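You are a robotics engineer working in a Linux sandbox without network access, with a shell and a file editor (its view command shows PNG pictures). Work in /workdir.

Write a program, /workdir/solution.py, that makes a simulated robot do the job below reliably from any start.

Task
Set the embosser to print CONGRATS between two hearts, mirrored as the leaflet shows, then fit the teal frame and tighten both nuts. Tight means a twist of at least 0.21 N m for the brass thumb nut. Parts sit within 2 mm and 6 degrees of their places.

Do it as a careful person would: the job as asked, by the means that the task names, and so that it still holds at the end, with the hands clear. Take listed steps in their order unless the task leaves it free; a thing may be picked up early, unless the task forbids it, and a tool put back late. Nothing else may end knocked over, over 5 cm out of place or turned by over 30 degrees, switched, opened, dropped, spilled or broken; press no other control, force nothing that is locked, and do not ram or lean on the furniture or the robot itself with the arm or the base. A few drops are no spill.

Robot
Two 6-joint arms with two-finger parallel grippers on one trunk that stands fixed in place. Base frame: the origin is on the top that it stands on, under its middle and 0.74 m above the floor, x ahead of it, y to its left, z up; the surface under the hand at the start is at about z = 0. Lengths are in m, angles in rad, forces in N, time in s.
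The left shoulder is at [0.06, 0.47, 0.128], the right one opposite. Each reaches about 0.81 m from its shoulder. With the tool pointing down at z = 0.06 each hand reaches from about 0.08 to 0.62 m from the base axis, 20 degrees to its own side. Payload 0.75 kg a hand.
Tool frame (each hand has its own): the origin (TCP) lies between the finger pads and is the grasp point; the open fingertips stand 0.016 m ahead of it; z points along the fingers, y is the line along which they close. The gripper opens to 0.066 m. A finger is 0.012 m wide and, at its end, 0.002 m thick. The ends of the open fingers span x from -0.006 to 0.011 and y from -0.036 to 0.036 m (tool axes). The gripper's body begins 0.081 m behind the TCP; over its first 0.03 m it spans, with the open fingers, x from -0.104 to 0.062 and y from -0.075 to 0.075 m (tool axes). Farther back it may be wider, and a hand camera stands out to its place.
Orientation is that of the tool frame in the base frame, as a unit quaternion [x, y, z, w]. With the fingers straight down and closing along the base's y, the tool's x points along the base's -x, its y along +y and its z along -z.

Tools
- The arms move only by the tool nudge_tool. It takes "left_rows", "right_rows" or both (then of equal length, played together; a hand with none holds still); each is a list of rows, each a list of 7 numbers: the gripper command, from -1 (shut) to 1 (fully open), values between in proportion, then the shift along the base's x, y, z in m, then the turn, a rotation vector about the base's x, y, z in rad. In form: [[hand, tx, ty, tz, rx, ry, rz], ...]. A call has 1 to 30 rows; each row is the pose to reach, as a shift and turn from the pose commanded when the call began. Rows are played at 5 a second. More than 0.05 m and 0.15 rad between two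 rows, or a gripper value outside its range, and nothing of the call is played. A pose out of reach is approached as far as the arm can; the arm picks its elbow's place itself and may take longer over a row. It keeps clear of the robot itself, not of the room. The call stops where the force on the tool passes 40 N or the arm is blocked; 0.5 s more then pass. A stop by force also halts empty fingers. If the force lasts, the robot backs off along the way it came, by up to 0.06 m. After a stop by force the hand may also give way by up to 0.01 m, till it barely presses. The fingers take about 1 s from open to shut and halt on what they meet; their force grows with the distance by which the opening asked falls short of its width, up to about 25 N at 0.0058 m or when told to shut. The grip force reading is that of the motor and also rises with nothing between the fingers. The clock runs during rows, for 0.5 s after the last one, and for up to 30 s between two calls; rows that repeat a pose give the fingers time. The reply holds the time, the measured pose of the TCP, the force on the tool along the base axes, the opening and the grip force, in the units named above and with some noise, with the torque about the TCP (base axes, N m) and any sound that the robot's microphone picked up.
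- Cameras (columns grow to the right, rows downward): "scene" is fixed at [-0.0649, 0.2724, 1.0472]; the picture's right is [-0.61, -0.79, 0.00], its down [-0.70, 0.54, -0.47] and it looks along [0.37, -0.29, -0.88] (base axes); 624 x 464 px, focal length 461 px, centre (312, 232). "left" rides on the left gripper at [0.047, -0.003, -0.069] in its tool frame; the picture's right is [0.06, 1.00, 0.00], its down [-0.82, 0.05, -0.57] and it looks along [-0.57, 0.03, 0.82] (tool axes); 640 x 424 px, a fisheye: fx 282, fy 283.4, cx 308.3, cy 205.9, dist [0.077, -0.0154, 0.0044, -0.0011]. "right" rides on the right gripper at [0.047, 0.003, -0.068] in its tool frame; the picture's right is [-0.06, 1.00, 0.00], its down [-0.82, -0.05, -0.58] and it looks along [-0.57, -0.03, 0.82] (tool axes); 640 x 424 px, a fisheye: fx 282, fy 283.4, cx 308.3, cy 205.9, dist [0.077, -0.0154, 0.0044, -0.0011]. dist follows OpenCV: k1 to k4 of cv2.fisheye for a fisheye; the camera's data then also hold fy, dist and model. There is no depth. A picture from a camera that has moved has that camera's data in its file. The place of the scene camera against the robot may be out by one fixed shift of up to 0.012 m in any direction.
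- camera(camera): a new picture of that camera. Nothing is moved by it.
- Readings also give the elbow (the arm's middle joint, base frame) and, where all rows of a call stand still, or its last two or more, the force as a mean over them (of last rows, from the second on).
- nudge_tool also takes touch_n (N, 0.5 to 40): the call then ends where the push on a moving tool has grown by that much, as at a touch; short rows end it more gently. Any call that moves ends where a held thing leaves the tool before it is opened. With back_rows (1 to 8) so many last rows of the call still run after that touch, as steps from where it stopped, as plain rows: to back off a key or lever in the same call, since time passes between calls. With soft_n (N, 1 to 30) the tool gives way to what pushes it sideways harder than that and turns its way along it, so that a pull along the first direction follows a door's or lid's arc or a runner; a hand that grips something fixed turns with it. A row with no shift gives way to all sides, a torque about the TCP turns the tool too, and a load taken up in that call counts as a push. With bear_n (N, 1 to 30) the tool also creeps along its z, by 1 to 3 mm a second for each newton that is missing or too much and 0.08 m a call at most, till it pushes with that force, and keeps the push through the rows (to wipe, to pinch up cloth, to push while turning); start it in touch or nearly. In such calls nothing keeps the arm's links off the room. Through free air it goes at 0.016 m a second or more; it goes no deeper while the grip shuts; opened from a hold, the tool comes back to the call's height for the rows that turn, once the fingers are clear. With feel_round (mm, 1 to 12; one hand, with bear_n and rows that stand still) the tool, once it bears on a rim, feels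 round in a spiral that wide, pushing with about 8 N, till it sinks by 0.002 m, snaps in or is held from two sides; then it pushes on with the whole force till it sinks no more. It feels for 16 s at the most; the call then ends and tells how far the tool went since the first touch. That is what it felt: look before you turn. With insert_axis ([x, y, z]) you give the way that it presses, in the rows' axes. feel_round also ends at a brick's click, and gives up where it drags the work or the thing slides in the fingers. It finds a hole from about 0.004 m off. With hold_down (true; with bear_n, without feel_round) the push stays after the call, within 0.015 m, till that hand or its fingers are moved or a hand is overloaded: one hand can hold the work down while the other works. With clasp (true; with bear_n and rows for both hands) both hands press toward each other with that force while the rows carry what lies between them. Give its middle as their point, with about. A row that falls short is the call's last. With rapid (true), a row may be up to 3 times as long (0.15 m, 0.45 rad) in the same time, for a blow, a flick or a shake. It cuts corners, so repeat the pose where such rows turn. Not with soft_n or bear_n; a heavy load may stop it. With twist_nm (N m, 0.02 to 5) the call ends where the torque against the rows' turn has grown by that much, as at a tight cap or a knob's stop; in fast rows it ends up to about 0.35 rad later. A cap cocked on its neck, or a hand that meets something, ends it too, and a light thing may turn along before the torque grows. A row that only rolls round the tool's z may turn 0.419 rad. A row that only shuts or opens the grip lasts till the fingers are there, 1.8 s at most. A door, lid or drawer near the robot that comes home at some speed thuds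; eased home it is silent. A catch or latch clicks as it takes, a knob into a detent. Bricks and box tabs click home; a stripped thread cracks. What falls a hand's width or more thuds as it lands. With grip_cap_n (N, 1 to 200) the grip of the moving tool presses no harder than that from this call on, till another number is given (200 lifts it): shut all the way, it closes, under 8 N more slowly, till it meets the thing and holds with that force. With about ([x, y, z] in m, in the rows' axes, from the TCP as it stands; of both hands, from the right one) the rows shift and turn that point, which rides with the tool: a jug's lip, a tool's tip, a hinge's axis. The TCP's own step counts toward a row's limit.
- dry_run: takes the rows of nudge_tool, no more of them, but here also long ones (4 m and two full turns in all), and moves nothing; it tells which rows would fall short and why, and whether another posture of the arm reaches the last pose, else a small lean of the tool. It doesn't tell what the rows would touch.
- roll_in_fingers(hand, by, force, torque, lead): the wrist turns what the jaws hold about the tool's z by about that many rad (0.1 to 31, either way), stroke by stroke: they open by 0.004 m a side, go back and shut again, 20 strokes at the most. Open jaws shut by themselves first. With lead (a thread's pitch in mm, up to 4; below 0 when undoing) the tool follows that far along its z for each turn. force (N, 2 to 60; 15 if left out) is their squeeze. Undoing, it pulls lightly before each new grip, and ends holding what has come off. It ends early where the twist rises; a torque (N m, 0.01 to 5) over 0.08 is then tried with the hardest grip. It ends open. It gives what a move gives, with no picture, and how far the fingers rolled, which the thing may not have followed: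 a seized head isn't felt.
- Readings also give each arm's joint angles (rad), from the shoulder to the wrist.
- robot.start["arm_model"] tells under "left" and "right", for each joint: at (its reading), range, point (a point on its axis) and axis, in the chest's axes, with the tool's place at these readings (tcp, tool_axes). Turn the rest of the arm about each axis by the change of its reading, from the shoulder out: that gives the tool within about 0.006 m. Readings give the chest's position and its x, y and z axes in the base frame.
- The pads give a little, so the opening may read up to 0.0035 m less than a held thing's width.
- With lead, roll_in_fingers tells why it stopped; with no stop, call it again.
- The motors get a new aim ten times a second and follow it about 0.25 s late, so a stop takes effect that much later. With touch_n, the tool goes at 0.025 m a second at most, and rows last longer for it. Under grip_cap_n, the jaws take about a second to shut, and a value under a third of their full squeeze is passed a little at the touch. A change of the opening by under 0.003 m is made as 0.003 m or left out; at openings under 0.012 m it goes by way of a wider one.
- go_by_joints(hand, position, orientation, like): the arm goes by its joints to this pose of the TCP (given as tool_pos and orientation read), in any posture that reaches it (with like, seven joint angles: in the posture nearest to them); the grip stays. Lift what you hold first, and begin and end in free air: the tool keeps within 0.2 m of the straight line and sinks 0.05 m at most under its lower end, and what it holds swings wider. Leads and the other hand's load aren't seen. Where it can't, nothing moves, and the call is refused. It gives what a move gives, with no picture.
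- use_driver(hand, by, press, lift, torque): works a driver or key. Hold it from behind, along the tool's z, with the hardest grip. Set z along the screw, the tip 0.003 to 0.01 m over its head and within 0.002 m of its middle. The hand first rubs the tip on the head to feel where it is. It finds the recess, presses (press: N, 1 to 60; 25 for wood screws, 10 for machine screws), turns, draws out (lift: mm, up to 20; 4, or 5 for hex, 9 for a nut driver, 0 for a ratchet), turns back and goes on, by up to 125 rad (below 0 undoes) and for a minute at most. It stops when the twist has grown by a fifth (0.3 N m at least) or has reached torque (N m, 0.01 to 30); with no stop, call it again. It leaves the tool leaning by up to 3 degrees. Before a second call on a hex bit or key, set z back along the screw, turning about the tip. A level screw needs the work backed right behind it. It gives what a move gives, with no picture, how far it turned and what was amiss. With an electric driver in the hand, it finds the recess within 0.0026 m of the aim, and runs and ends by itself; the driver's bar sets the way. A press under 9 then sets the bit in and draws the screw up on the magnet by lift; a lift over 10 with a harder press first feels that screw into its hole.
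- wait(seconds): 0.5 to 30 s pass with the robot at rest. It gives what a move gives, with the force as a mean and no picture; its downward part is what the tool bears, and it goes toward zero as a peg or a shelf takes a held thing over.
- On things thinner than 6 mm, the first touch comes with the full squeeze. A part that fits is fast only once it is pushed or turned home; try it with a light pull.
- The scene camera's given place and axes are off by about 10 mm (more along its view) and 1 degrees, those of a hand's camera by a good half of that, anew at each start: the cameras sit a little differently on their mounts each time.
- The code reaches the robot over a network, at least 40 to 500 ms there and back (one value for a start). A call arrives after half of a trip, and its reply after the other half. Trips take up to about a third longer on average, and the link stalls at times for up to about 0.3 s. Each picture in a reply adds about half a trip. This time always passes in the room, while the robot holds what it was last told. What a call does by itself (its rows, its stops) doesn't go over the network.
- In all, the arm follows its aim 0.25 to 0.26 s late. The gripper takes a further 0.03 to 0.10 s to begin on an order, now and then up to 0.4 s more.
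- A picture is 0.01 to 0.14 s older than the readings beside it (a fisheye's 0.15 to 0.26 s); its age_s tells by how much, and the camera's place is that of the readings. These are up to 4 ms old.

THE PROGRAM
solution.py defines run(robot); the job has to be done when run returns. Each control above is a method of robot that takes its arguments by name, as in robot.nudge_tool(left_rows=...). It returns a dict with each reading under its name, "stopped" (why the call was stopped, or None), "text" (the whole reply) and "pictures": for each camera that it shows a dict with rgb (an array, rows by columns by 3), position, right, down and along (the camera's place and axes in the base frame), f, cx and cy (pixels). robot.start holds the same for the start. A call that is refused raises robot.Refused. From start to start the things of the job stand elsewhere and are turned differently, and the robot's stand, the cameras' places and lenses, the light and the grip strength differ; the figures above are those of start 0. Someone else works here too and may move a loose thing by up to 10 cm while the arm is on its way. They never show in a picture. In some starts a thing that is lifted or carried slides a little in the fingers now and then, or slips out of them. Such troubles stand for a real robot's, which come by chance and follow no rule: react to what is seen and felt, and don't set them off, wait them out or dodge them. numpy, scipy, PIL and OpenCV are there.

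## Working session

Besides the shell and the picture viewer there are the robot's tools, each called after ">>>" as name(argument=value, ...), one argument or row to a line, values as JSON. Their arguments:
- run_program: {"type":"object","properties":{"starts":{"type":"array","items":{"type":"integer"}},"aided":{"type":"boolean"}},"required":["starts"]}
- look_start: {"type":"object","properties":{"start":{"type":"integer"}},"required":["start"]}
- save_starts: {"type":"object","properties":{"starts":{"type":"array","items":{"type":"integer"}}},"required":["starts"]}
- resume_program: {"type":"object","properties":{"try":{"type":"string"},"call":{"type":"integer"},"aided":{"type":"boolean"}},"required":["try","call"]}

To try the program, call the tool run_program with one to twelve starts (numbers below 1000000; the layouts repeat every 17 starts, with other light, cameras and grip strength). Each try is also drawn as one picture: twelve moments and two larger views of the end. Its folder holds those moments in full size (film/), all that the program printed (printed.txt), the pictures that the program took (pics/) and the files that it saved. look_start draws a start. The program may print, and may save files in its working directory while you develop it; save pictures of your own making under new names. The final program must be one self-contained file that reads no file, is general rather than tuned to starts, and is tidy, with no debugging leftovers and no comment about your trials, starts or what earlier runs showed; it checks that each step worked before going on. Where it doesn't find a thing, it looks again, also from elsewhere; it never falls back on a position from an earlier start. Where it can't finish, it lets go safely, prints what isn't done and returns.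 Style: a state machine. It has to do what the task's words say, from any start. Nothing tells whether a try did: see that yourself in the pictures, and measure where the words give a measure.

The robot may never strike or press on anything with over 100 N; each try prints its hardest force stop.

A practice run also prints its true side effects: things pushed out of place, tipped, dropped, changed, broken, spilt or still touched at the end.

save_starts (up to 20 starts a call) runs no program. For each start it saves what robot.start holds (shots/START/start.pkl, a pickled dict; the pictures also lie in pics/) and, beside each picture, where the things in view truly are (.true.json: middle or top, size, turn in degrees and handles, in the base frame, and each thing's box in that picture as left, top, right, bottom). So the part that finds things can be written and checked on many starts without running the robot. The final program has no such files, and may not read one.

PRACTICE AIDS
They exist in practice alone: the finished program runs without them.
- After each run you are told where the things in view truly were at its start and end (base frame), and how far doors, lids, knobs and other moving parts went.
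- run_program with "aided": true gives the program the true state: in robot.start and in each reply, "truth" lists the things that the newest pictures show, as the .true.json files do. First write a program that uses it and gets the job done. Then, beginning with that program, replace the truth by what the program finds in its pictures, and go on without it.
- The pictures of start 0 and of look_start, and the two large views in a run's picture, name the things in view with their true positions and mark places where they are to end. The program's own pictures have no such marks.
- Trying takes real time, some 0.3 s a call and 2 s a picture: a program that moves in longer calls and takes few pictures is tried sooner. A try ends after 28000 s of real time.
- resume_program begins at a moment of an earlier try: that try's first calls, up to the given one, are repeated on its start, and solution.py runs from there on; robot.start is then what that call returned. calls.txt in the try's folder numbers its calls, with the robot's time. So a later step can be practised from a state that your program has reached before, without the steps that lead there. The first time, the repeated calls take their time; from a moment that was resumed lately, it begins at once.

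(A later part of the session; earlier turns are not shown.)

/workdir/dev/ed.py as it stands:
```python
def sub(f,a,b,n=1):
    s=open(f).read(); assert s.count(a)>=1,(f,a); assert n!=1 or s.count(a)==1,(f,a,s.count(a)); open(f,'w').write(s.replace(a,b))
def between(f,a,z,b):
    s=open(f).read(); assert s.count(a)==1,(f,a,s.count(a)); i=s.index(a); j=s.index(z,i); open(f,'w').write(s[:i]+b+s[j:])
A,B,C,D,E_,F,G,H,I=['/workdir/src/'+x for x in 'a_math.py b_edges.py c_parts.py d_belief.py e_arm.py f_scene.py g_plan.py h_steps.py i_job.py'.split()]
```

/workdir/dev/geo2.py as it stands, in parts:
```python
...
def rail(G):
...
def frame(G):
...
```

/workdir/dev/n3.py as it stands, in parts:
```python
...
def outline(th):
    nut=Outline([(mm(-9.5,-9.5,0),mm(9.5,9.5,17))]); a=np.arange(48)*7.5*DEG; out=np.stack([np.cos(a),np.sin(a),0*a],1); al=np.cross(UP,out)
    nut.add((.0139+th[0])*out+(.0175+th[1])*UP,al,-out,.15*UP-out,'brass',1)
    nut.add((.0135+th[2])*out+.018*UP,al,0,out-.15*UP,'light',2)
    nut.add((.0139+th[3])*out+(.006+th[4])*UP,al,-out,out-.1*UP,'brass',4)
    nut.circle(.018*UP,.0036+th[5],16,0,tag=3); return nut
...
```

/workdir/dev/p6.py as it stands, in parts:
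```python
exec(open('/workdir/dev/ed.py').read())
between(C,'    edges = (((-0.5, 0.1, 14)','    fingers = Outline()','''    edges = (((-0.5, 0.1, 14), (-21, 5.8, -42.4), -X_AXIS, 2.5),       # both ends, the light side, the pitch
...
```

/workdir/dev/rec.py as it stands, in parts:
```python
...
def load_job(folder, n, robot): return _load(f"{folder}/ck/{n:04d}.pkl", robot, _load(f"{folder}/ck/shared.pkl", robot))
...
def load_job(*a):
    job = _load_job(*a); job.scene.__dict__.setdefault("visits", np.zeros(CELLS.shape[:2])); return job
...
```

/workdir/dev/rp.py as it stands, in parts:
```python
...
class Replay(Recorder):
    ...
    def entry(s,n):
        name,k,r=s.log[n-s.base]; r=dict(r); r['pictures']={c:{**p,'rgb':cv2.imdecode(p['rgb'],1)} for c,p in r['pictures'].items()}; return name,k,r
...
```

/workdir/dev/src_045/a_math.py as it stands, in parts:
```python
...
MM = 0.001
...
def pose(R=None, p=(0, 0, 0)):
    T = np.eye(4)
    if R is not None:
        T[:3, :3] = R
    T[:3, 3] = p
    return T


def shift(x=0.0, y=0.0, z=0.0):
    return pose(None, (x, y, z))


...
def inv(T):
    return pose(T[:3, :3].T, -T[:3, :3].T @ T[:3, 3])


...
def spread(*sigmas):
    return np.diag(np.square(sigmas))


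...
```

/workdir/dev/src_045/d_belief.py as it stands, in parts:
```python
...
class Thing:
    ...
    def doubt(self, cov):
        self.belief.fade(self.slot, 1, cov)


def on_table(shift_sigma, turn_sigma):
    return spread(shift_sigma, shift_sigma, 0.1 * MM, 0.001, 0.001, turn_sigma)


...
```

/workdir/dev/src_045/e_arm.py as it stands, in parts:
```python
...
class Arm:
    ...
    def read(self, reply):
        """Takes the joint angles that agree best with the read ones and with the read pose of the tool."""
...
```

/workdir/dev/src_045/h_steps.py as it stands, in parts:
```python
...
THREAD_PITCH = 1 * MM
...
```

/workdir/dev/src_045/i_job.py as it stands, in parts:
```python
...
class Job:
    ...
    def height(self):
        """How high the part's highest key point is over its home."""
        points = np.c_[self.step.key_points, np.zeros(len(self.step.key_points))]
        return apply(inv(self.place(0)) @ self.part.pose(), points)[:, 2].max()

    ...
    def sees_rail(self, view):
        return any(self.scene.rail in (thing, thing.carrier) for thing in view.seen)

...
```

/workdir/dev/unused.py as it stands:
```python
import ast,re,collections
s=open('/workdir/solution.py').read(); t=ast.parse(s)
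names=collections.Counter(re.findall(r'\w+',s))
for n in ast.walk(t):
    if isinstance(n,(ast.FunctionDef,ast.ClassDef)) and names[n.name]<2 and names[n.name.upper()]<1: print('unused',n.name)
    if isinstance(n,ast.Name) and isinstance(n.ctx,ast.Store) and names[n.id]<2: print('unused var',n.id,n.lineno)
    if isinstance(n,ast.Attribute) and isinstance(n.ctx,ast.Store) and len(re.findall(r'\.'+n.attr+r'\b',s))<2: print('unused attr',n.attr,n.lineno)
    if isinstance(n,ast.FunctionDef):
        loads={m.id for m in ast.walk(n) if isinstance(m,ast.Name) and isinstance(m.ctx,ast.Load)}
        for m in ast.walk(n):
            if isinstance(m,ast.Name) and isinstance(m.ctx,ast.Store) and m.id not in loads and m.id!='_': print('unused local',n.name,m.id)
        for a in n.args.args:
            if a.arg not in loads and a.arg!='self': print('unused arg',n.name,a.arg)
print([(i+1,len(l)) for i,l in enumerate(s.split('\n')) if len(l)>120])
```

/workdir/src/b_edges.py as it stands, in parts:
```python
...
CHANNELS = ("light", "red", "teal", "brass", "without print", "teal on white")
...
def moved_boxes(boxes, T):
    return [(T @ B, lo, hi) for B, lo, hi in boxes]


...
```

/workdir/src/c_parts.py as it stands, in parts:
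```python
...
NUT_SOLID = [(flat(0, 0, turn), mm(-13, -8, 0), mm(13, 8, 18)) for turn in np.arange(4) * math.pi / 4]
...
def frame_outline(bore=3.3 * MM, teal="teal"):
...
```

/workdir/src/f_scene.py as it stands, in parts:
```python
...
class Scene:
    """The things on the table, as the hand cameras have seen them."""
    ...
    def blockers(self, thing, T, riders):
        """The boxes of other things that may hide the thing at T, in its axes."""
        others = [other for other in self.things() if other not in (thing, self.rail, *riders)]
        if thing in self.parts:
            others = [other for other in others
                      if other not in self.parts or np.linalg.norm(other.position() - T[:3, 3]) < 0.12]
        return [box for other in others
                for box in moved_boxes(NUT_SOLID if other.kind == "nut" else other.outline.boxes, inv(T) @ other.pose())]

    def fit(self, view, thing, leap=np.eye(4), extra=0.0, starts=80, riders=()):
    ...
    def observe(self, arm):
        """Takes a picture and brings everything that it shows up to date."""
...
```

```bash
cd /workdir; python3 - <<'E'
exec(open('dev/ed.py').read())
sub(F,'''        return [box for other in others
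                for box in moved_boxes(NUT_SOLID if other.kind == "nut" else other.outline.boxes, inv(T) @ other.pose())]
''','''        return [box for other in others for box in
                moved_boxes(NUT_SOLID if other.kind == "nut" else other.outline.boxes, inv(T) @ other.pose())]
''')
E
cat > dev/t110.py <<'E'
# replays from the frame's verify to the end with the present code, feeding logged readings; compares what is seen
__name__='x'; exec(open('/workdir/dev/rp.py').read())
np.set_printoptions(precision=2,suppress=True,linewidth=200)
Scene.find_parts=lambda s,v:None
def go(run):
    T=open(f'runs/{run}/trace.txt').read().split('\n'); L=[l.split() for l in T if l and l[0]!=' ']; R=Replay(run); out=[]
    oldpic={int(l.split()[1]):l for l in T if ' pic ' in l}
    for i,w in enumerate(L[:-1]):
        if 'nut' not in w or w[2] not in('carry','verify','run_down','tighten','check'): continue
        a=int(w[0]); j=i+2 if w[2]=='carry' and L[i+1][2]=='seat' else i+1; b=int(L[j][0])
        R.n=a; job=load_job(f'/workdir/runs/{run}',a,R); sc=job.scene; sc.frame.outline=frame_outline(4.5*MM,'teal on white'); k=0; miss=[]
        for n in range(a+1,b+1):
            nm,kw,r=R.entry(n); R.n=n
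            if nm=='camera':
                R.n=n-1; arm=job.right if kw['camera']=='right' else job.left; k+=1
                if w[2] in('run_down','tighten'):
                    sc.rail.doubt(on_table(.5*MM,.003)); job.part.doubt(spread(0,0,.7*MM,0,0,0))
                v=sc.observe(arm)
                if not job.sees_rail(v) or job.part not in v.seen: miss.append((n,job.sees_rail(v),job.part in v.seen))
            elif nm=='nudge_tool':
                for arm in sc.arms:
                    if arm.side+'_rows' in kw: arm.read(r)
        out.append(f'{w[2][:4]}{k}'+(f'MISS{miss}' if miss else '')+(' h%.1f'%(job.height()*1e3) if w[2]=='run_down' else ''))
    print(run,' '.join(out),flush=True)
for run in sys.argv[1:]: go(run)
E
export OMP_NUM_THREADS=1 OPENBLAS_NUM_THREADS=1; time (timeout 400 python3 dev/t110.py 045_start{176,171,174,181,186,189} 044_start{160,162} & timeout 400 python3 dev/t110.py 044_start{172,163,165,170} 045_start{175,185,173,179}; wait)
```

```text
044_start172 carr3 veri1 run_15 h0.1 tigh14 carr2 carr7 veri1 run_17 h0.7 tigh8 chec2MISS[(754, True, False)]
045_start176 carr3 veri1 run_15 h0.2 tigh8 carr1 carr1 carr1 carr1 carr1 carr4 veri1 run_17 h0.9 tigh9 chec2MISS[(732, True, False)]
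045_start171 carr3 veri1 run_14 h0.7 tigh8 carr4 veri1 run_15 h1.8 tigh8 chec2MISS[(602, True, False)]
044_start163 carr3 veri1 run_15 h0.5 tigh8 carr4 veri1 run_15 h0.8 tigh8 chec2MISS[(659, True, False)]
044_start165 carr3 veri1 run_15 h-0.0 tigh8 carr3 veri1 run_16 h1.0 tigh8 chec2MISS[(602, True, False)]
045_start174 carr3 veri1 run_15 h-0.0 tigh8 carr10 veri1 run_15 h0.6 tigh8 chec2MISS[(619, True, False)]
045_start181 carr3 veri1 run_15 h0.2 tigh8 carr2MISS[(443, True, False)] carr4 veri1 run_16 h0.8 tigh8 chec2MISS[(583, True, False)]
044_start170 carr3 veri1 run_15 h0.1 tigh8 carr3 veri1 run_15 h1.0 tigh8 chec2MISS[(650, True, False)]
045_start175 carr3 veri1 run_15 h-0.1 tigh13 carr13 veri1 run_17 h-0.4 tigh11 chec3MISS[(618, True, False), (620, True, False)]
045_start186 carr4 veri1 run_15 h-0.4 tigh8 carr4 veri1 run_16 h2.0 tigh8 chec2MISS[(693, True, False)]
045_start185 carr1MISS[(309, True, False)] carr3 veri1 run_15 h-0.2 tigh10 carr1MISS[(472, True, False)] carr3 veri1 run_16 h1.2 tigh8 chec2MISS[(623, True, False)]
045_start189 carr3 veri1 run_16 h-0.6 tigh8 carr4 veri1 run_17 h-0.2 tigh8 chec2MISS[(677, True, False)]
045_start173 carr4 veri1 run_15 h0.3 tigh8 carr7 veri1 run_16 h1.4 tigh8 chec2MISS[(657, True, False)]
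044_start160 carr3 veri1 run_14 h0.3 tigh8 carr6 veri1 run_16 h3.0 tigh8 chec2MISS[(613, True, False)]
045_start179 carr3 veri1 run_15 h0.3 tigh8 carr3 veri1 run_16 h0.4 tigh8 chec2MISS[(621, True, False)]
044_start162 carr3 veri1 run_15 h0.4 tigh16 carr3 veri1 run_16 h0.7 tigh8 chec2MISS[(717, True, False)]
real	3m47.030s
user	7m24.516s
sys	0m1.778s
```

```bash
cd /workdir && ls && ls dev | head -80 && cat dev/build.sh && diff -r dev/src_045 src
```

```text
dev
pics
runs
shots
solution.py
src
start0
M12.pkl
a.png
b.png
build.sh
c.png
crop.py
dry.py
ed.py
exp_base.py
fallen.pkl
finger.pkl
finger0.py
finger1.py
finger2.py
fitgeo.py
fric.py
fric2.py
fric3.py
fric4.py
geo.pkl
geo.py
geo2.pkl
geo2.py
kin0.py
leaf1.py
leaf_truth.pkl
leafviews0.pkl
leafviews1.pkl
letters.pkl
lib.py
load_views.py
maps.py
mon.txt
mont.py
n1.py
n2.py
n3.py
n4.py
n5.py
n6.py
n7.py
nuts.pkl
nutsA.pkl
nutsB.pkl
offline0.py
ov0.png
ov1.png
ov1.py
ov2.png
overview.py
p1.py
p2.py
p3.py
p4.py
p5.py
p6.py
quant.py
reads.py
rec.py
rp.py
showlog.py
slides.py
src_021
src_023
src_031
src_033
src_034
src_035
src_036
src_037
src_039
src_041pre
src_042pre
src_043
src_044
src_045
strokes.py
summ.py
t1.py
t10.py
#!/bin/bash
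# usage: dev/build.sh [extra files appended]
cd /workdir; cat src/*.py "$@" > solution.py; python3 -m py_compile solution.py; rm -rf __pycache__; wc -l solution.py
diff -r dev/src_045/b_edges.py src/b_edges.py
52c52
<         yellow, glare = (red + green) / 2 - blue, self._glare(img)
---
>         yellow, teal, glare = (red + green) / 2 - blue, (green + blue) / 2 - red, self._glare(img)
55c55
<                          "red": red - 1.3 * green + 0.3 * blue, "teal": (green + blue) / 2 - red, "yellow": yellow,
---
>                          "red": red - 1.3 * green + 0.3 * blue, "teal": teal, "teal on white": teal, "yellow": yellow,
79,80c79,80
< CHANNELS = ("light", "red", "teal", "brass", "without print")
< BLEED = np.array([0, 0, 0, 0.6, 0])     # pixels by which a bright ground eats into an edge of each channel
---
> CHANNELS = ("light", "red", "teal", "brass", "without print", "teal on white")
> BLEED = np.array([0, 0, 0, 0.6, 0, 0.6])    # pixels by which a bright ground eats into an edge of each channel
diff -r dev/src_045/c_parts.py src/c_parts.py
20c20,21
< NUT_BOXES = [(mm(-9.5, -9.5, 7.5), mm(9.5, 9.5, 17.5))]
---
> NUT_BOXES = [(mm(-9.5, -9.5, 7.5), mm(9.5, 9.5, 17.5))]         # within the nut; the next ones enclose it
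> NUT_SOLID = [(flat(0, 0, turn), mm(-13, -8, 0), mm(13, 8, 18)) for turn in np.arange(4) * math.pi / 4]
41c42
< def frame_outline(bore=3.3 * MM):
---
> def frame_outline(bore=3.3 * MM, teal="teal"):
49c50
<             frame.line(mm(*a, 10), mm(*b, 10), pitch * MM, -out, -out, "teal", tag)
---
>             frame.line(mm(*a, 10), mm(*b, 10), pitch * MM, -out, -out, teal, tag)
52c53
<                 frame.line(mm(*a, 0.3), mm(*b, 0.3), pitch * MM, -out, out - 0.1 * UP, "teal", tag)
---
>                 frame.line(mm(*a, 0.3), mm(*b, 0.3), pitch * MM, -out, out - 0.1 * UP, teal, tag)
diff -r dev/src_045/f_scene.py src/f_scene.py
217c217
<         self.frame.outline = frame_outline(4.5 * MM)
---
>         self.frame.outline = frame_outline(4.5 * MM, "teal on white")
253c253,254
<         return moved_boxes([box for other in others for box in other.boxes()], inv(T))
---
>         return [box for other in others for box in
>                 moved_boxes(NUT_SOLID if other.kind == "nut" else other.outline.boxes, inv(T) @ other.pose())]
293c294
<             self.track(view, self.rail, NUDGE, SHOVES, riders=riders)
---
>             self.track(view, self.rail, NUDGE, SHOVES, share=0.5, riders=riders)
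diff -r dev/src_045/g_plan.py src/g_plan.py
10c10
<     "nut": [(flat(0, 0, turn), mm(-13, -8, 0), mm(13, 8, 18)) for turn in np.arange(4) * math.pi / 4],
---
>     "nut": NUT_SOLID,
```

```bash
cd /workdir && cat dev/t110.py && cat dev/rp.py | head -80
```

```text
# replays from the frame's verify to the end with the present code, feeding logged readings; compares what is seen
__name__='x'; exec(open('/workdir/dev/rp.py').read())
np.set_printoptions(precision=2,suppress=True,linewidth=200)
Scene.find_parts=lambda s,v:None
def go(run):
    T=open(f'runs/{run}/trace.txt').read().split('\n'); L=[l.split() for l in T if l and l[0]!=' ']; R=Replay(run); out=[]
    oldpic={int(l.split()[1]):l for l in T if ' pic ' in l}
    for i,w in enumerate(L[:-1]):
        if 'nut' not in w or w[2] not in('carry','verify','run_down','tighten','check'): continue
        a=int(w[0]); j=i+2 if w[2]=='carry' and L[i+1][2]=='seat' else i+1; b=int(L[j][0])
        R.n=a; job=load_job(f'/workdir/runs/{run}',a,R); sc=job.scene; sc.frame.outline=frame_outline(4.5*MM,'teal on white'); k=0; miss=[]
        for n in range(a+1,b+1):
            nm,kw,r=R.entry(n); R.n=n
            if nm=='camera':
                R.n=n-1; arm=job.right if kw['camera']=='right' else job.left; k+=1
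                if w[2] in('run_down','tighten'):
                    sc.rail.doubt(on_table(.5*MM,.003)); job.part.doubt(spread(0,0,.7*MM,0,0,0))
                v=sc.observe(arm)
                if not job.sees_rail(v) or job.part not in v.seen: miss.append((n,job.sees_rail(v),job.part in v.seen))
            elif nm=='nudge_tool':
                for arm in sc.arms:
                    if arm.side+'_rows' in kw: arm.read(r)
        out.append(f'{w[2][:4]}{k}'+(f'MISS{miss}' if miss else '')+(' h%.1f'%(job.height()*1e3) if w[2]=='run_down' else ''))
    print(run,' '.join(out),flush=True)
for run in sys.argv[1:]: go(run)
import re
exec(open('/workdir/dev/lib.py').read()); exec(open('/workdir/dev/rec.py').read())
def read_log(run):
    f=open(f'/workdir/runs/{run}/log.pkl','rb'); out=[]
    while True:
        try: e=pickle.load(f)
        except Exception: return out
        if isinstance(e,list): return e
        out.append(e)
class Done(BaseException): pass
class Replay(Recorder):
    class Refused(Exception): pass
    def __init__(s, run, n=0, stop=10**9):
        s.log=read_log(run); s.start=s.log[0][2]; s.stop=stop; s.clock=0; s.now=[]
        m=re.findall(r'^RESUME *= *\(.*, *(\d+)\)',open(f'/workdir/runs/{run}/solution.py').read(),re.M); s.base=int(m[-1]) if m else 0; s.n=n
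    def entry(s,n):
        name,k,r=s.log[n-s.base]; r=dict(r); r['pictures']={c:{**p,'rgb':cv2.imdecode(p['rgb'],1)} for c,p in r['pictures'].items()}; return name,k,r
    def __getattr__(s,name):
        def call(**k):
            s.n+=1
            if s.n>s.stop or s.n-s.base>=len(s.log): raise Done()
            nm,_,r=s.entry(s.n); assert nm==name,(s.n,nm,name); s.clock=r.get('clock',s.clock); s.now=r.get('truth',s.now); return r
        return call
def job_at(run,n):
    """the job's state just before call n is answered (n is a picture), by feeding readings"""
    cks=sorted(int(f[:4]) for f in os.listdir(f'/workdir/runs/{run}/ck') if f[0] in '01'); k=max(c for c in cks if c<n)
    R=REP.get(run) or REP.setdefault(run,Replay(run)); R.n=k; job=load_job(f'/workdir/runs/{run}',k,R)
    for i in range(k+1,n):
        nm,kw,r=R.entry(i); R.n=i
        if nm=='camera': R.n=i-1; job.scene.observe(job.right if kw['camera']=='right' else job.left)
        else:
            for a in job.scene.arms: a.read(r) if a.side+'_rows' in kw or kw.get('hand')==a.side else None
    R.n=n-1
    return job,R,(job.right if R.entry(n)[1]['camera']=='right' else job.left)
REP={}
def show(run,n,sc=3,box=None,draw=True):
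    job,R,arm=job_at(run,n); v=job.scene.observe(arm); im=big(R.entry(n)[2]['pictures'][arm.side]['rgb'],sc)
    if draw:
        for t,f in v.attempts.items(): drawfit(im,arm.lens,f,sc,{'rail':(255,128,0),'frame':(0,255,255)}.get(t.kind,(0,255,0)))
    if box: im=im[box[1]*sc:box[3]*sc,box[0]*sc:box[2]*sc].copy()
    return label(im,f'{run} {n}'),job,v
if __name__=='__main__':
    run=sys.argv[1]; sc=int(sys.argv[2]); box=eval(sys.argv[3]); cols=int(sys.argv[4])
    sheet([show(run,abs(int(n)),sc,box,int(n)>0)[0] for n in sys.argv[5:]],cols,'/workdir/dev/a.png')
```

```bash
cd /workdir && cat dev/lib.py | head -30; grep -n "def stroke" -A42 src/i_job.py; grep -n "def run_down" -A45 src/i_job.py; grep -n "def tighten" -A45 src/i_job.py; ls runs | tail -40
```

```text
import glob,os,json,pickle,sys
exec(''.join(open(f).read() for f in sorted(glob.glob('/workdir/src/*.py'))))
np.set_printoptions(precision=3,suppress=True,linewidth=190)
_L={}
def lens_of(p):
    k=(p['f'],p['cx'],p['cy'])
    if k not in _L: _L[k]=Lens(p)
    return _L[k]
def camT(p): return pose(orthonormal([p['right'],p['down'],p['along']]),p['position'])
def toolT(r,h): return pose(Rotation.from_quat(r[h+'_orientation']).as_matrix(),r[h+'_tool_pos'])
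def loadpic(f):
    d=json.load(open(f[:-4]+'.json')); d['rgb']=cv2.imread(f)[:,:,::-1].copy(); return d
def big(rgb,sc): return cv2.resize(np.ascontiguousarray(rgb[:,:,::-1]),None,fx=sc,fy=sc,interpolation=cv2.INTER_CUBIC)
def dots(im,uv,col,sc,r=1):
    for u in np.atleast_2d(uv):
        if np.all(np.abs(u)<5000): cv2.circle(im,tuple(np.round(((u+.5)*sc-.5)*16).astype(int).tolist()),r*16,col,-1,cv2.LINE_AA,4)
def drawfit(im,lens,fit,sc,col=(0,255,0)):
    if fit is None: return
    uv=lens.project(apply(fit.T,fit.rows[:,:3])); dots(im,uv[fit.error<1],col,sc,2); dots(im,uv[fit.error>=1],col,sc,3); dots(im,uv[fit.error>=1],(0,0,255),sc,2)
def sheet(ims,cols,name):
    ims=list(ims); H=max(i.shape[0] for i in ims); W=max(i.shape[1] for i in ims)
    ims=[np.pad(i,((0,H-i.shape[0]),(0,W-i.shape[1]),(0,0))) for i in ims]
    while len(ims)%cols: ims.append(np.zeros_like(ims[0]))
    cv2.imwrite(name,np.vstack([np.hstack(ims[k:k+cols]) for k in range(0,len(ims),cols)]))
def label(im,t,y=15,col=(0,255,255)): cv2.putText(im,str(t),(4,y),0,.5,col,1,cv2.LINE_AA); return im
def nominal_mount(h):
    return pose(Rotation.from_euler('xyz',[-35.08,0,86.55 if h=='left' else 93.45],True).as_matrix(),[.0471,-.0026 if h=='left' else .0026,-.0684])
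409:    def stroke(self, turn, pace, squeeze, twist):
410-        """Grips the nut, turns it, lets go and turns back; tells whether the nut resisted with that twist."""
411-        arm, start = self.arm, self.arm.q
412-        resisted = arm.screw(turn, pace, THREAD_PITCH, squeeze, twist)
413-        if abs(arm.opening - JAWS["nut"].width) > 6 * MM:
414-            raise Interrupted("the nut is not between the fingers")
415-        if not resisted:
416-            self.part.local = self.part.local @ shift(z=-np.clip(self.height(), 0, turn / (2 * math.pi) * THREAD_PITCH))
417-        arm.set_opening(TURNING_OPENING)
418-        arm.roll((start - arm.q) @ arm.roll_way)
419-        self.see_nut()
420-        return resisted
421-
422-    def run_down(self):
423-        """Spins the nut down its stud, stroke by stroke, until it meets the frame."""
424-        part, step = self.part, self.step
425-        step.tries += 1
426-        for angle, arm in itertools.product(range(11), sorted(self.scene.arms, key=lambda arm: arm is not self.arm)):
427-            self.lean = leaning(part.position() - arm.shoulder, angle * DEG)
428-            if plan := plan_strokes(self.scene, arm, part, self.lean):
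429-                break
430-        else:
431-            return self.give_up(f"there is no room to turn {step.name}")
432-        start, span = plan
433-        self.take_turn(arm)
434-        arm.set_opening(TURNING_OPENING)
435-        self.travel(arm, self.room().lifted(start, 0.025))
436-        self.see_nut()
437-        step.may_be_home = step.screwed = True
438-        resisted = False
439-        for _ in range(math.ceil(1.7 * step.rest / THREAD_PITCH * 2 * math.pi / span)):
440-            self.centre_on_nut()
441-            if self.height() > 1.2 * THREAD_PITCH and not resisted:
442-                resisted = self.stroke(span, 0.4, 10, SEATING_TWIST)
443-            elif resisted := self.stroke(min(span, 2.2), 0.1, FULL_SQUEEZE, SEATING_TWIST):
444-                return State.TIGHTEN
445-        self.rise(arm)
446-        return State.CHOOSE
447-
448-    def tighten(self):
449-        """Twists as hard as the pads hold, in short strokes, until the wrist has felt well over the twist asked for."""
450-        for count, twist in enumerate([HARDEST_TWIST] * HARD_STROKES + PROVING_TWISTS):
451-            centred = self.centre_on_nut(2 * MM)
422:    def run_down(self):
423-        """Spins the nut down its stud, stroke by stroke, until it meets the frame."""
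424-        part, step = self.part, self.step
425-        step.tries += 1
426-        for angle, arm in itertools.product(range(11), sorted(self.scene.arms, key=lambda arm: arm is not self.arm)):
427-            self.lean = leaning(part.position() - arm.shoulder, angle * DEG)
428-            if plan := plan_strokes(self.scene, arm, part, self.lean):
429-                break
430-        else:
431-            return self.give_up(f"there is no room to turn {step.name}")
432-        start, span = plan
433-        self.take_turn(arm)
434-        arm.set_opening(TURNING_OPENING)
435-        self.travel(arm, self.room().lifted(start, 0.025))
436-        self.see_nut()
437-        step.may_be_home = step.screwed = True
438-        resisted = False
439-        for _ in range(math.ceil(1.7 * step.rest / THREAD_PITCH * 2 * math.pi / span)):
440-            self.centre_on_nut()
441-            if self.height() > 1.2 * THREAD_PITCH and not resisted:
442-                resisted = self.stroke(span, 0.4, 10, SEATING_TWIST)
443-            elif resisted := self.stroke(min(span, 2.2), 0.1, FULL_SQUEEZE, SEATING_TWIST):
444-                return State.TIGHTEN
445-        self.rise(arm)
446-        return State.CHOOSE
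447-
448-    def tighten(self):
449-        """Twists as hard as the pads hold, in short strokes, until the wrist has felt well over the twist asked for."""
450-        for count, twist in enumerate([HARDEST_TWIST] * HARD_STROKES + PROVING_TWISTS):
451-            centred = self.centre_on_nut(2 * MM)
452-            resisted = self.stroke(0.6, 0.03, FULL_SQUEEZE, twist)
453-            if resisted and centred and count >= HARD_STROKES and self.height() < 2 * MM:
454-                print(f"{self.step.name} holds a twist of {twist} N m")
455-                self.step.done = True
456-                break
457-        self.step.tries += 2
458-        self.rise(self.arm)
459-        return State.CHOOSE
460-
461-    def check(self):
462-        """Looks along the rail, before the frame covers the tiles and at the end."""
463-        scene, placed, seen = self.scene, [step for step in self.steps if step.done], set()
464-        self.take_turn(self.right)
465-        for x in (0.06, -0.06):
466-            view = self.look_from_afar(self.arm, apply(scene.rail.pose(), x * X_AXIS), 0.16)
467-            if view and scene.rail not in view.seen:
448:    def tighten(self):
449-        """Twists as hard as the pads hold, in short strokes, until the wrist has felt well over the twist asked for."""
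450-        for count, twist in enumerate([HARDEST_TWIST] * HARD_STROKES + PROVING_TWISTS):
451-            centred = self.centre_on_nut(2 * MM)
452-            resisted = self.stroke(0.6, 0.03, FULL_SQUEEZE, twist)
453-            if resisted and centred and count >= HARD_STROKES and self.height() < 2 * MM:
454-                print(f"{self.step.name} holds a twist of {twist} N m")
455-                self.step.done = True
456-                break
457-        self.step.tries += 2
458-        self.rise(self.arm)
459-        return State.CHOOSE
460-
461-    def check(self):
462-        """Looks along the rail, before the frame covers the tiles and at the end."""
463-        scene, placed, seen = self.scene, [step for step in self.steps if step.done], set()
464-        self.take_turn(self.right)
465-        for x in (0.06, -0.06):
466-            view = self.look_from_afar(self.arm, apply(scene.rail.pose(), x * X_AXIS), 0.16)
467-            if view and scene.rail not in view.seen:
468-                return State.FIND_RAIL
469-            seen |= view.seen if view else set()
470-        amiss = [step for step in placed
471-                 if not ((step.part in seen or self.sight(step.part)) and step.is_home(step.part))]
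472-        if len(placed) == len(self.steps):
473-            names = ", ".join(step.name for step in amiss)
474-            return self.give_up(f"not seen in its place at the end: {names}") if amiss else State.FINISH
475-        for step in amiss:
476-            self.take_back(step)
477-        self.row_checked = not amiss
478-        return State.CHOOSE
479-
480-    # -- when things go wrong
481-
482-    def recover(self):
483-        """After a stop: notes whether the part is still in the fingers, gets the hand into free air, and looks."""
484-        arm, part = self.arm, self.part
485-        if self.mishaps > MOST_MISHAPS:
486-            self.trouble = self.trouble or "too many moves were stopped"
487-        if self.holding():
488-            arm.set_opening(0)
489-            if arm.opening < JAWS.get(part.kind, TILE_JAWS).width - 6 * MM:
490-                self.scene.forget(part)
491-        if not self.holding():
492-            arm.set_opening(max(arm.opening, self.grip.opening if self.grip else FULL_OPENING))
493-        if arm.pose()[2, 3] < 0.09:
042_start134
042_start135
042_start138
042_start142
043_start136
043_start137
043_start139
043_start140
043_start141
043_start144
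043_start146
043_start147
043_start148
043_start151
043_start155
043_start159
044_start160
044_start161
044_start162
044_start163
044_start164
044_start165
044_start166
044_start167
044_start168
044_start169
044_start170
044_start172
045_start171
045_start173
045_start174
045_start175
045_start176
045_start179
045_start181
045_start182
045_start185
045_start186
045_start187
045_start189
```

```bash
cd /workdir && grep -n "def screw" -A28 src/e_arm.py 2>/dev/null || grep -n "def screw" -A28 src/*.py; grep -n "def see_nut" -A22 src/i_job.py; grep -n "def height" -A6 src/i_job.py;  grep -n "def is_home" -A14 src/*.py
```

```text
313:    def screw(self, turn, pace, pitch, squeeze, twist):
314-        """Shuts the fingers and rolls them down a thread; tells whether the twist rose as far as given.
315-        Shutting and rolling are one call, so that the twist counts from nothing."""
316-        sink = turn / (2 * math.pi) * pitch / self.jacobian(self.q)[1][2, 1]
317-        self.grip = -1.0
318-        try:
319-            self._play([self.aim] * 4 + self._sweep(turn * self.roll_way - sink * np.eye(6)[1], pace),
320-                       rapid=pace > 0.14, grip_cap_n=squeeze, twist_nm=twist)
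321-        except Interrupted as stop:
322-            if "torque" not in str(stop):
323-                raise
324-            return True
325-        return False
390:    def see_nut(self):
391-        """Measures the nut on its stud, and the rail, which a stroke may have nudged."""
392-        self.scene.rail.doubt(on_table(0.5 * MM, 0.003))
393-        self.part.doubt(spread(0, 0, 0.7 * MM, 0, 0, 0))
394-        if self.part not in self.scene.observe(self.arm).seen:
395-            self.step.verified = False
396-            raise Interrupted("the nut does not show on its stud")
397-
398-    def centre_on_nut(self, offset=0.0):
399-        """Brings the fingers round the nut; tells whether they are well placed."""
400-        arm = self.arm
401-        for attempt in range(5):
402-            goal = on_nut(self.part, self.lean, yaw_of(arm.pose() @ DOWN)) @ shift(-offset)
403-            miss = np.max(np.abs(gap(arm.pose(), goal))[:5] / [1.2 * MM, 1.2 * MM, 1.3 * MM, 0.035, 0.035])
404-            if miss < 1 + 0.15 * attempt or attempt == 4:
405-                return miss < 2
406-            arm.glide(goal)
407-            arm.relax()
408-
409-    def stroke(self, turn, pace, squeeze, twist):
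410-        """Grips the nut, turns it, lets go and turns back; tells whether the nut resisted with that twist."""
411-        arm, start = self.arm, self.arm.q
412-        resisted = arm.screw(turn, pace, THREAD_PITCH, squeeze, twist)
273:    def height(self):
274-        """How high the part's highest key point is over its home."""
275-        points = np.c_[self.step.key_points, np.zeros(len(self.step.key_points))]
276-        return apply(inv(self.place(0)) @ self.part.pose(), points)[:, 2].max()
277-
278-    def carry(self):
279-        arm, part, step, scene = self.arm, self.part, self.step, self.scene
src/h_steps.py:26:    def is_home(self, part, raised=0.0):
src/h_steps.py-27-        """Whether a part that rides on the rail is in its place, or at most so much above it."""
src/h_steps.py-28-        off = inv(self.home) @ part.local
src/h_steps.py-29-        heights = apply(off, np.c_[self.key_points, np.zeros(len(self.key_points))])[:, 2]
src/h_steps.py-30-        square = self.kind == "nut" or abs(yaw_of(off)) < 6 * DEG
src/h_steps.py-31-        return square and np.linalg.norm(off[:2, 3]) < 2.3 * MM and heights.max() < 1.25 * raised + 2.2 * MM
src/h_steps.py-32-
src/h_steps.py-33-
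src/h_steps.py-34-def name_of(kind):
src/h_steps.py-35-    return "heart" if kind == "♥" else kind
src/h_steps.py-36-
src/h_steps.py-37-
src/h_steps.py-38-def list_steps():
src/h_steps.py-39-    half_turns = [np.eye(4), flat(0, 0, math.pi)]
src/h_steps.py-40-    steps = [Step(f"tile {index + 1} ({name_of(letter)})", letter,
```

```bash
cd /workdir && cat > dev/t111.py <<'EOF'
# replay of run_down + tighten with the per-stroke lowering; SRC env picks the source version
__name__='x'
import os
src=open('/workdir/dev/rp.py').read().replace("exec(open('/workdir/dev/lib.py').read())","exec(open('/workdir/dev/lib.py').read().replace('/workdir/src/','/workdir/'+os.environ['SRC']+'/'))")
exec(src)
NEW='teal on white' in CHANNELS
Scene.find_parts=lambda s,v:None
def go(run):
    T=open(f'runs/{run}/trace.txt').read().split('\n'); L=[l.split() for l in T if l and l[0]!=' ']; R=Replay(run); out=[]
    for i,w in enumerate(L[:-2]):
        if w[2]!='run_down' or L[i+1][2]!='tighten': continue
        a=int(w[0]); m=int(L[i+1][0]); b=int(L[i+2][0])
        R.n=a; job=load_job(f'/workdir/runs/{run}',a,R); sc=job.scene
        if NEW: sc.frame.outline=frame_outline(4.5*MM,'teal on white')
        hs=[];miss=0
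        for n in range(a+1,b+1):
            nm,kw,r=R.entry(n); R.n=n
            if nm=='camera':
                R.n=n-1; arm=job.right if kw['camera']=='right' else job.left
                sc.rail.doubt(on_table(.5*MM,.003)); job.part.doubt(spread(0,0,.7*MM,0,0,0))
                v=sc.observe(arm); miss+=job.part not in v.seen
                hs.append(('|' if n>m and not any('|' in h for h in hs) else '')+'%.1f'%(job.height()*1e3))
            elif nm=='nudge_tool':
                for arm in sc.arms:
                    if arm.side+'_rows' in kw:
                        arm.read(r)
                        if 'twist_nm' in kw and not r['stopped']:
                            turn=np.linalg.norm(kw[arm.side+'_rows'][-1][4:])
                            job.part.local=job.part.local@shift(z=-np.clip(job.height(),0,turn/(2*math.pi)*THREAD_PITCH))
        out.append(' '.join(hs)+f' m{miss}')
    print(run,'\n   '.join(out),flush=True)
for run in sys.argv[1:]: go(run)
EOF
(SRC=src timeout 200 python3 dev/t111.py 045_start186 044_start160 045_start176 045_start181 > /tmp/new.txt 2>&1 &  SRC=dev/src_045 timeout 200 python3 dev/t111.py 045_start186 044_start160 045_start176 045_start181 > /tmp/old.txt 2>&1; wait); echo NEW; cat /tmp/new.txt; echo OLD; cat /tmp/old.txt
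```

```text
NEW
045_start186 5.8 5.2 4.7 4.2 3.7 3.2 2.7 2.2 1.7 1.2 0.7 0.2 -0.1 -0.4 -0.6 |-0.6 -0.7 -0.6 -0.6 -0.6 -0.6 -0.5 -0.6 m0
   5.6 4.9 4.2 3.5 2.8 2.1 1.3 0.6 0.1 -0.2 -0.5 -0.7 -0.9 -1.3 -1.6 -1.8 |-1.9 -2.0 -2.1 -2.2 -2.3 -2.4 -2.5 -2.6 m0
044_start160 6.1 5.6 5.1 4.5 4.0 3.5 3.1 2.6 2.1 1.7 1.2 0.7 0.3 0.0 |-0.0 -0.0 -0.1 -0.1 -0.0 -0.0 -0.1 -0.1 m0
   6.2 5.6 4.9 4.2 3.5 2.9 2.3 1.7 1.2 0.7 0.4 0.0 -0.1 -0.3 -0.5 -0.6 |-0.6 -0.8 -0.8 -0.9 -0.9 -0.9 -1.0 -1.0 m0
045_start176 6.0 5.3 4.8 4.3 3.9 3.4 2.9 2.5 2.0 1.6 1.1 0.7 0.4 0.1 -0.1 |-0.0 -0.1 -0.1 -0.1 -0.0 -0.1 -0.0 0.0 m0
   5.2 4.3 3.4 2.3 1.6 0.9 0.3 -0.2 -0.4 -0.7 -0.8 -1.1 -1.4 -1.6 -1.8 -2.1 -2.3 |-2.4 -2.5 -2.6 -2.7 -2.7 -2.7 -2.8 -2.9 -2.9 m0
045_start181 6.0 5.9 5.4 4.9 4.4 3.9 3.4 2.9 2.5 2.0 1.5 0.9 0.5 0.1 -0.1 |-0.1 -0.0 -0.0 0.0 0.0 0.0 0.1 0.1 m0
   5.7 5.3 4.7 4.2 3.8 3.3 2.8 2.3 1.9 1.3 0.9 0.6 0.2 -0.1 -0.3 -0.3 |-0.4 -0.4 -0.4 -0.4 -0.4 -0.4 -0.4 -0.4 m0
OLD
045_start186 5.9 5.5 5.0 4.5 4.0 3.5 3.0 2.6 2.1 1.7 1.2 0.7 0.4 0.1 0.0 |-0.1 -0.1 0.0 0.0 0.1 0.1 0.2 0.1 m0
   5.6 4.9 4.1 3.4 2.7 2.1 1.3 0.6 0.1 -0.2 -0.5 -0.7 -0.9 -1.2 -1.5 -1.8 |-1.9 -2.0 -2.1 -2.1 -2.3 -2.4 -2.5 -2.6 m0
044_start160 6.2 5.8 5.4 4.9 4.5 4.0 3.5 3.1 2.6 2.2 1.7 1.2 0.8 0.5 |0.5 0.5 0.4 0.4 0.4 0.4 0.3 0.3 m0
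   6.3 5.6 5.1 4.4 3.7 3.1 2.5 1.9 1.5 1.2 0.9 0.7 0.4 0.0 -0.0 -0.1 |-0.0 -0.1 -0.1 -0.1 -0.1 -0.1 -0.1 -0.1 m0
045_start176 6.1 5.5 5.0 4.5 4.1 3.6 3.2 2.7 2.3 1.9 1.5 1.0 0.7 0.4 0.2 |0.2 0.1 0.1 0.2 0.2 0.2 0.1 0.1 m0
   5.2 4.3 3.5 2.5 1.9 1.3 0.6 0.2 -0.2 -0.4 -0.5 -0.8 -1.1 -1.3 -1.6 -1.9 -2.1 |-2.2 -2.3 -2.4 -2.5 -2.6 -2.6 -2.6 -2.7 -2.7 m0
045_start181 6.1 6.1 5.6 5.2 4.7 4.2 3.7 3.2 2.8 2.3 1.8 1.3 0.9 0.6 0.4 |0.4 0.4 0.4 0.4 0.3 0.3 0.4 0.4 m0
   5.8 5.3 4.8 4.3 3.8 3.3 2.8 2.3 1.9 1.4 0.8 0.2 -0.2 -0.6 -1.0 -1.1 |-1.3 -1.4 -1.4 -1.4 -1.5 -1.5 -1.6 -1.6 m0
```

```bash
cd /workdir && dev/build.sh && python3 dev/unused.py; awk 'length>120' solution.py | wc -l; grep -nE "open\(|pickle|imwrite|imread|truth|TODO|debug|start [0-9]|RESUME|import " solution.py; grep -n "print(" solution.py; cp -r src dev/src_046; cp solution.py dev/solution_046.py; python3 -c "
import importlib.util
s=importlib.util.spec_from_file_location('s','solution.py'); m=importlib.util.module_from_spec(s); s.loader.exec_module(m); print(m.run)"; rm -rf __pycache__; head -30 solution.py; tail -25 solution.py
```

```text
2316 solution.py
[]
0
14:import collections
15:import enum
16:import itertools
17:import math
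18:import re
20:import cv2
21:import numpy as np
22:from scipy.spatial.transform import Rotation
1838:                print(f"{self.state.name}: {reason}")
1844:                print(f"not done: {step.name}")
1845:        print(self.trouble or "the job is done")
1978:            print(f"the part for {step.name} cannot be gripped where it seems to be")
2250:                print(f"{self.step.name} holds a twist of {twist} N m")
<function run at 0x7fd9e505a7a0>
"""Sets the embosser to print CONGRATS between two hearts, fits its frame and tightens both nuts.

The hand cameras find the parts by fitting their outlines to the pictures. One Kalman filter keeps the poses of the
parts together with the errors of the arms and of the camera mounts. The state machine in Job takes one part at a time:

    FIND_RAIL > SURVEY > CHOOSE > APPROACH > GRASP > CARRY > SEAT > RELEASE > VERIFY    each tile, the frame, each nut
                                > RUN_DOWN > TIGHTEN                                    each nut, once it is on its stud
                                > CHECK                                                 before the frame, and at the end

SEARCH looks for a part that is missing, RELAY sets a part down for a better grip (or stands a fallen nut up),
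RECOVER follows a move that was stopped, and FINISH takes the hands away.
"""

import collections
import enum
import itertools
import math
import re

import cv2
import numpy as np
from scipy.spatial.transform import Rotation

MM = 0.001
DEG = math.pi / 180
X_AXIS, Y_AXIS, UP = np.eye(3)


# ---------------------------------------------------------------- rigid motions

            return State.FINISH
        if not self.surveyed:
            return State.FIND_RAIL
        if self.step:
            self.step.tries += 0.5
        view = self.scene.observe(arm)
        moved = self.bumped or view.belies(self.scene.rail) or view.belies(self.scene.frame)
        return State.FIND_RAIL if moved else State.CHOOSE

    def finish(self):
        """Puts down what a hand still holds, where it came from or else at a free place, and takes the hands away."""
        if self.holding():
            spot, self.origin = self.origin, None
            if spot is None:
                spot = plan_relay(self.scene, self.step, self.arm, self.part)
            if spot is not None:
                self.bring_over(spot)
                self.set_down(spot)
        for arm in self.scene.arms:
            self.park(arm)
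        return State.DONE


def run(robot):
    Job(robot).run()
```

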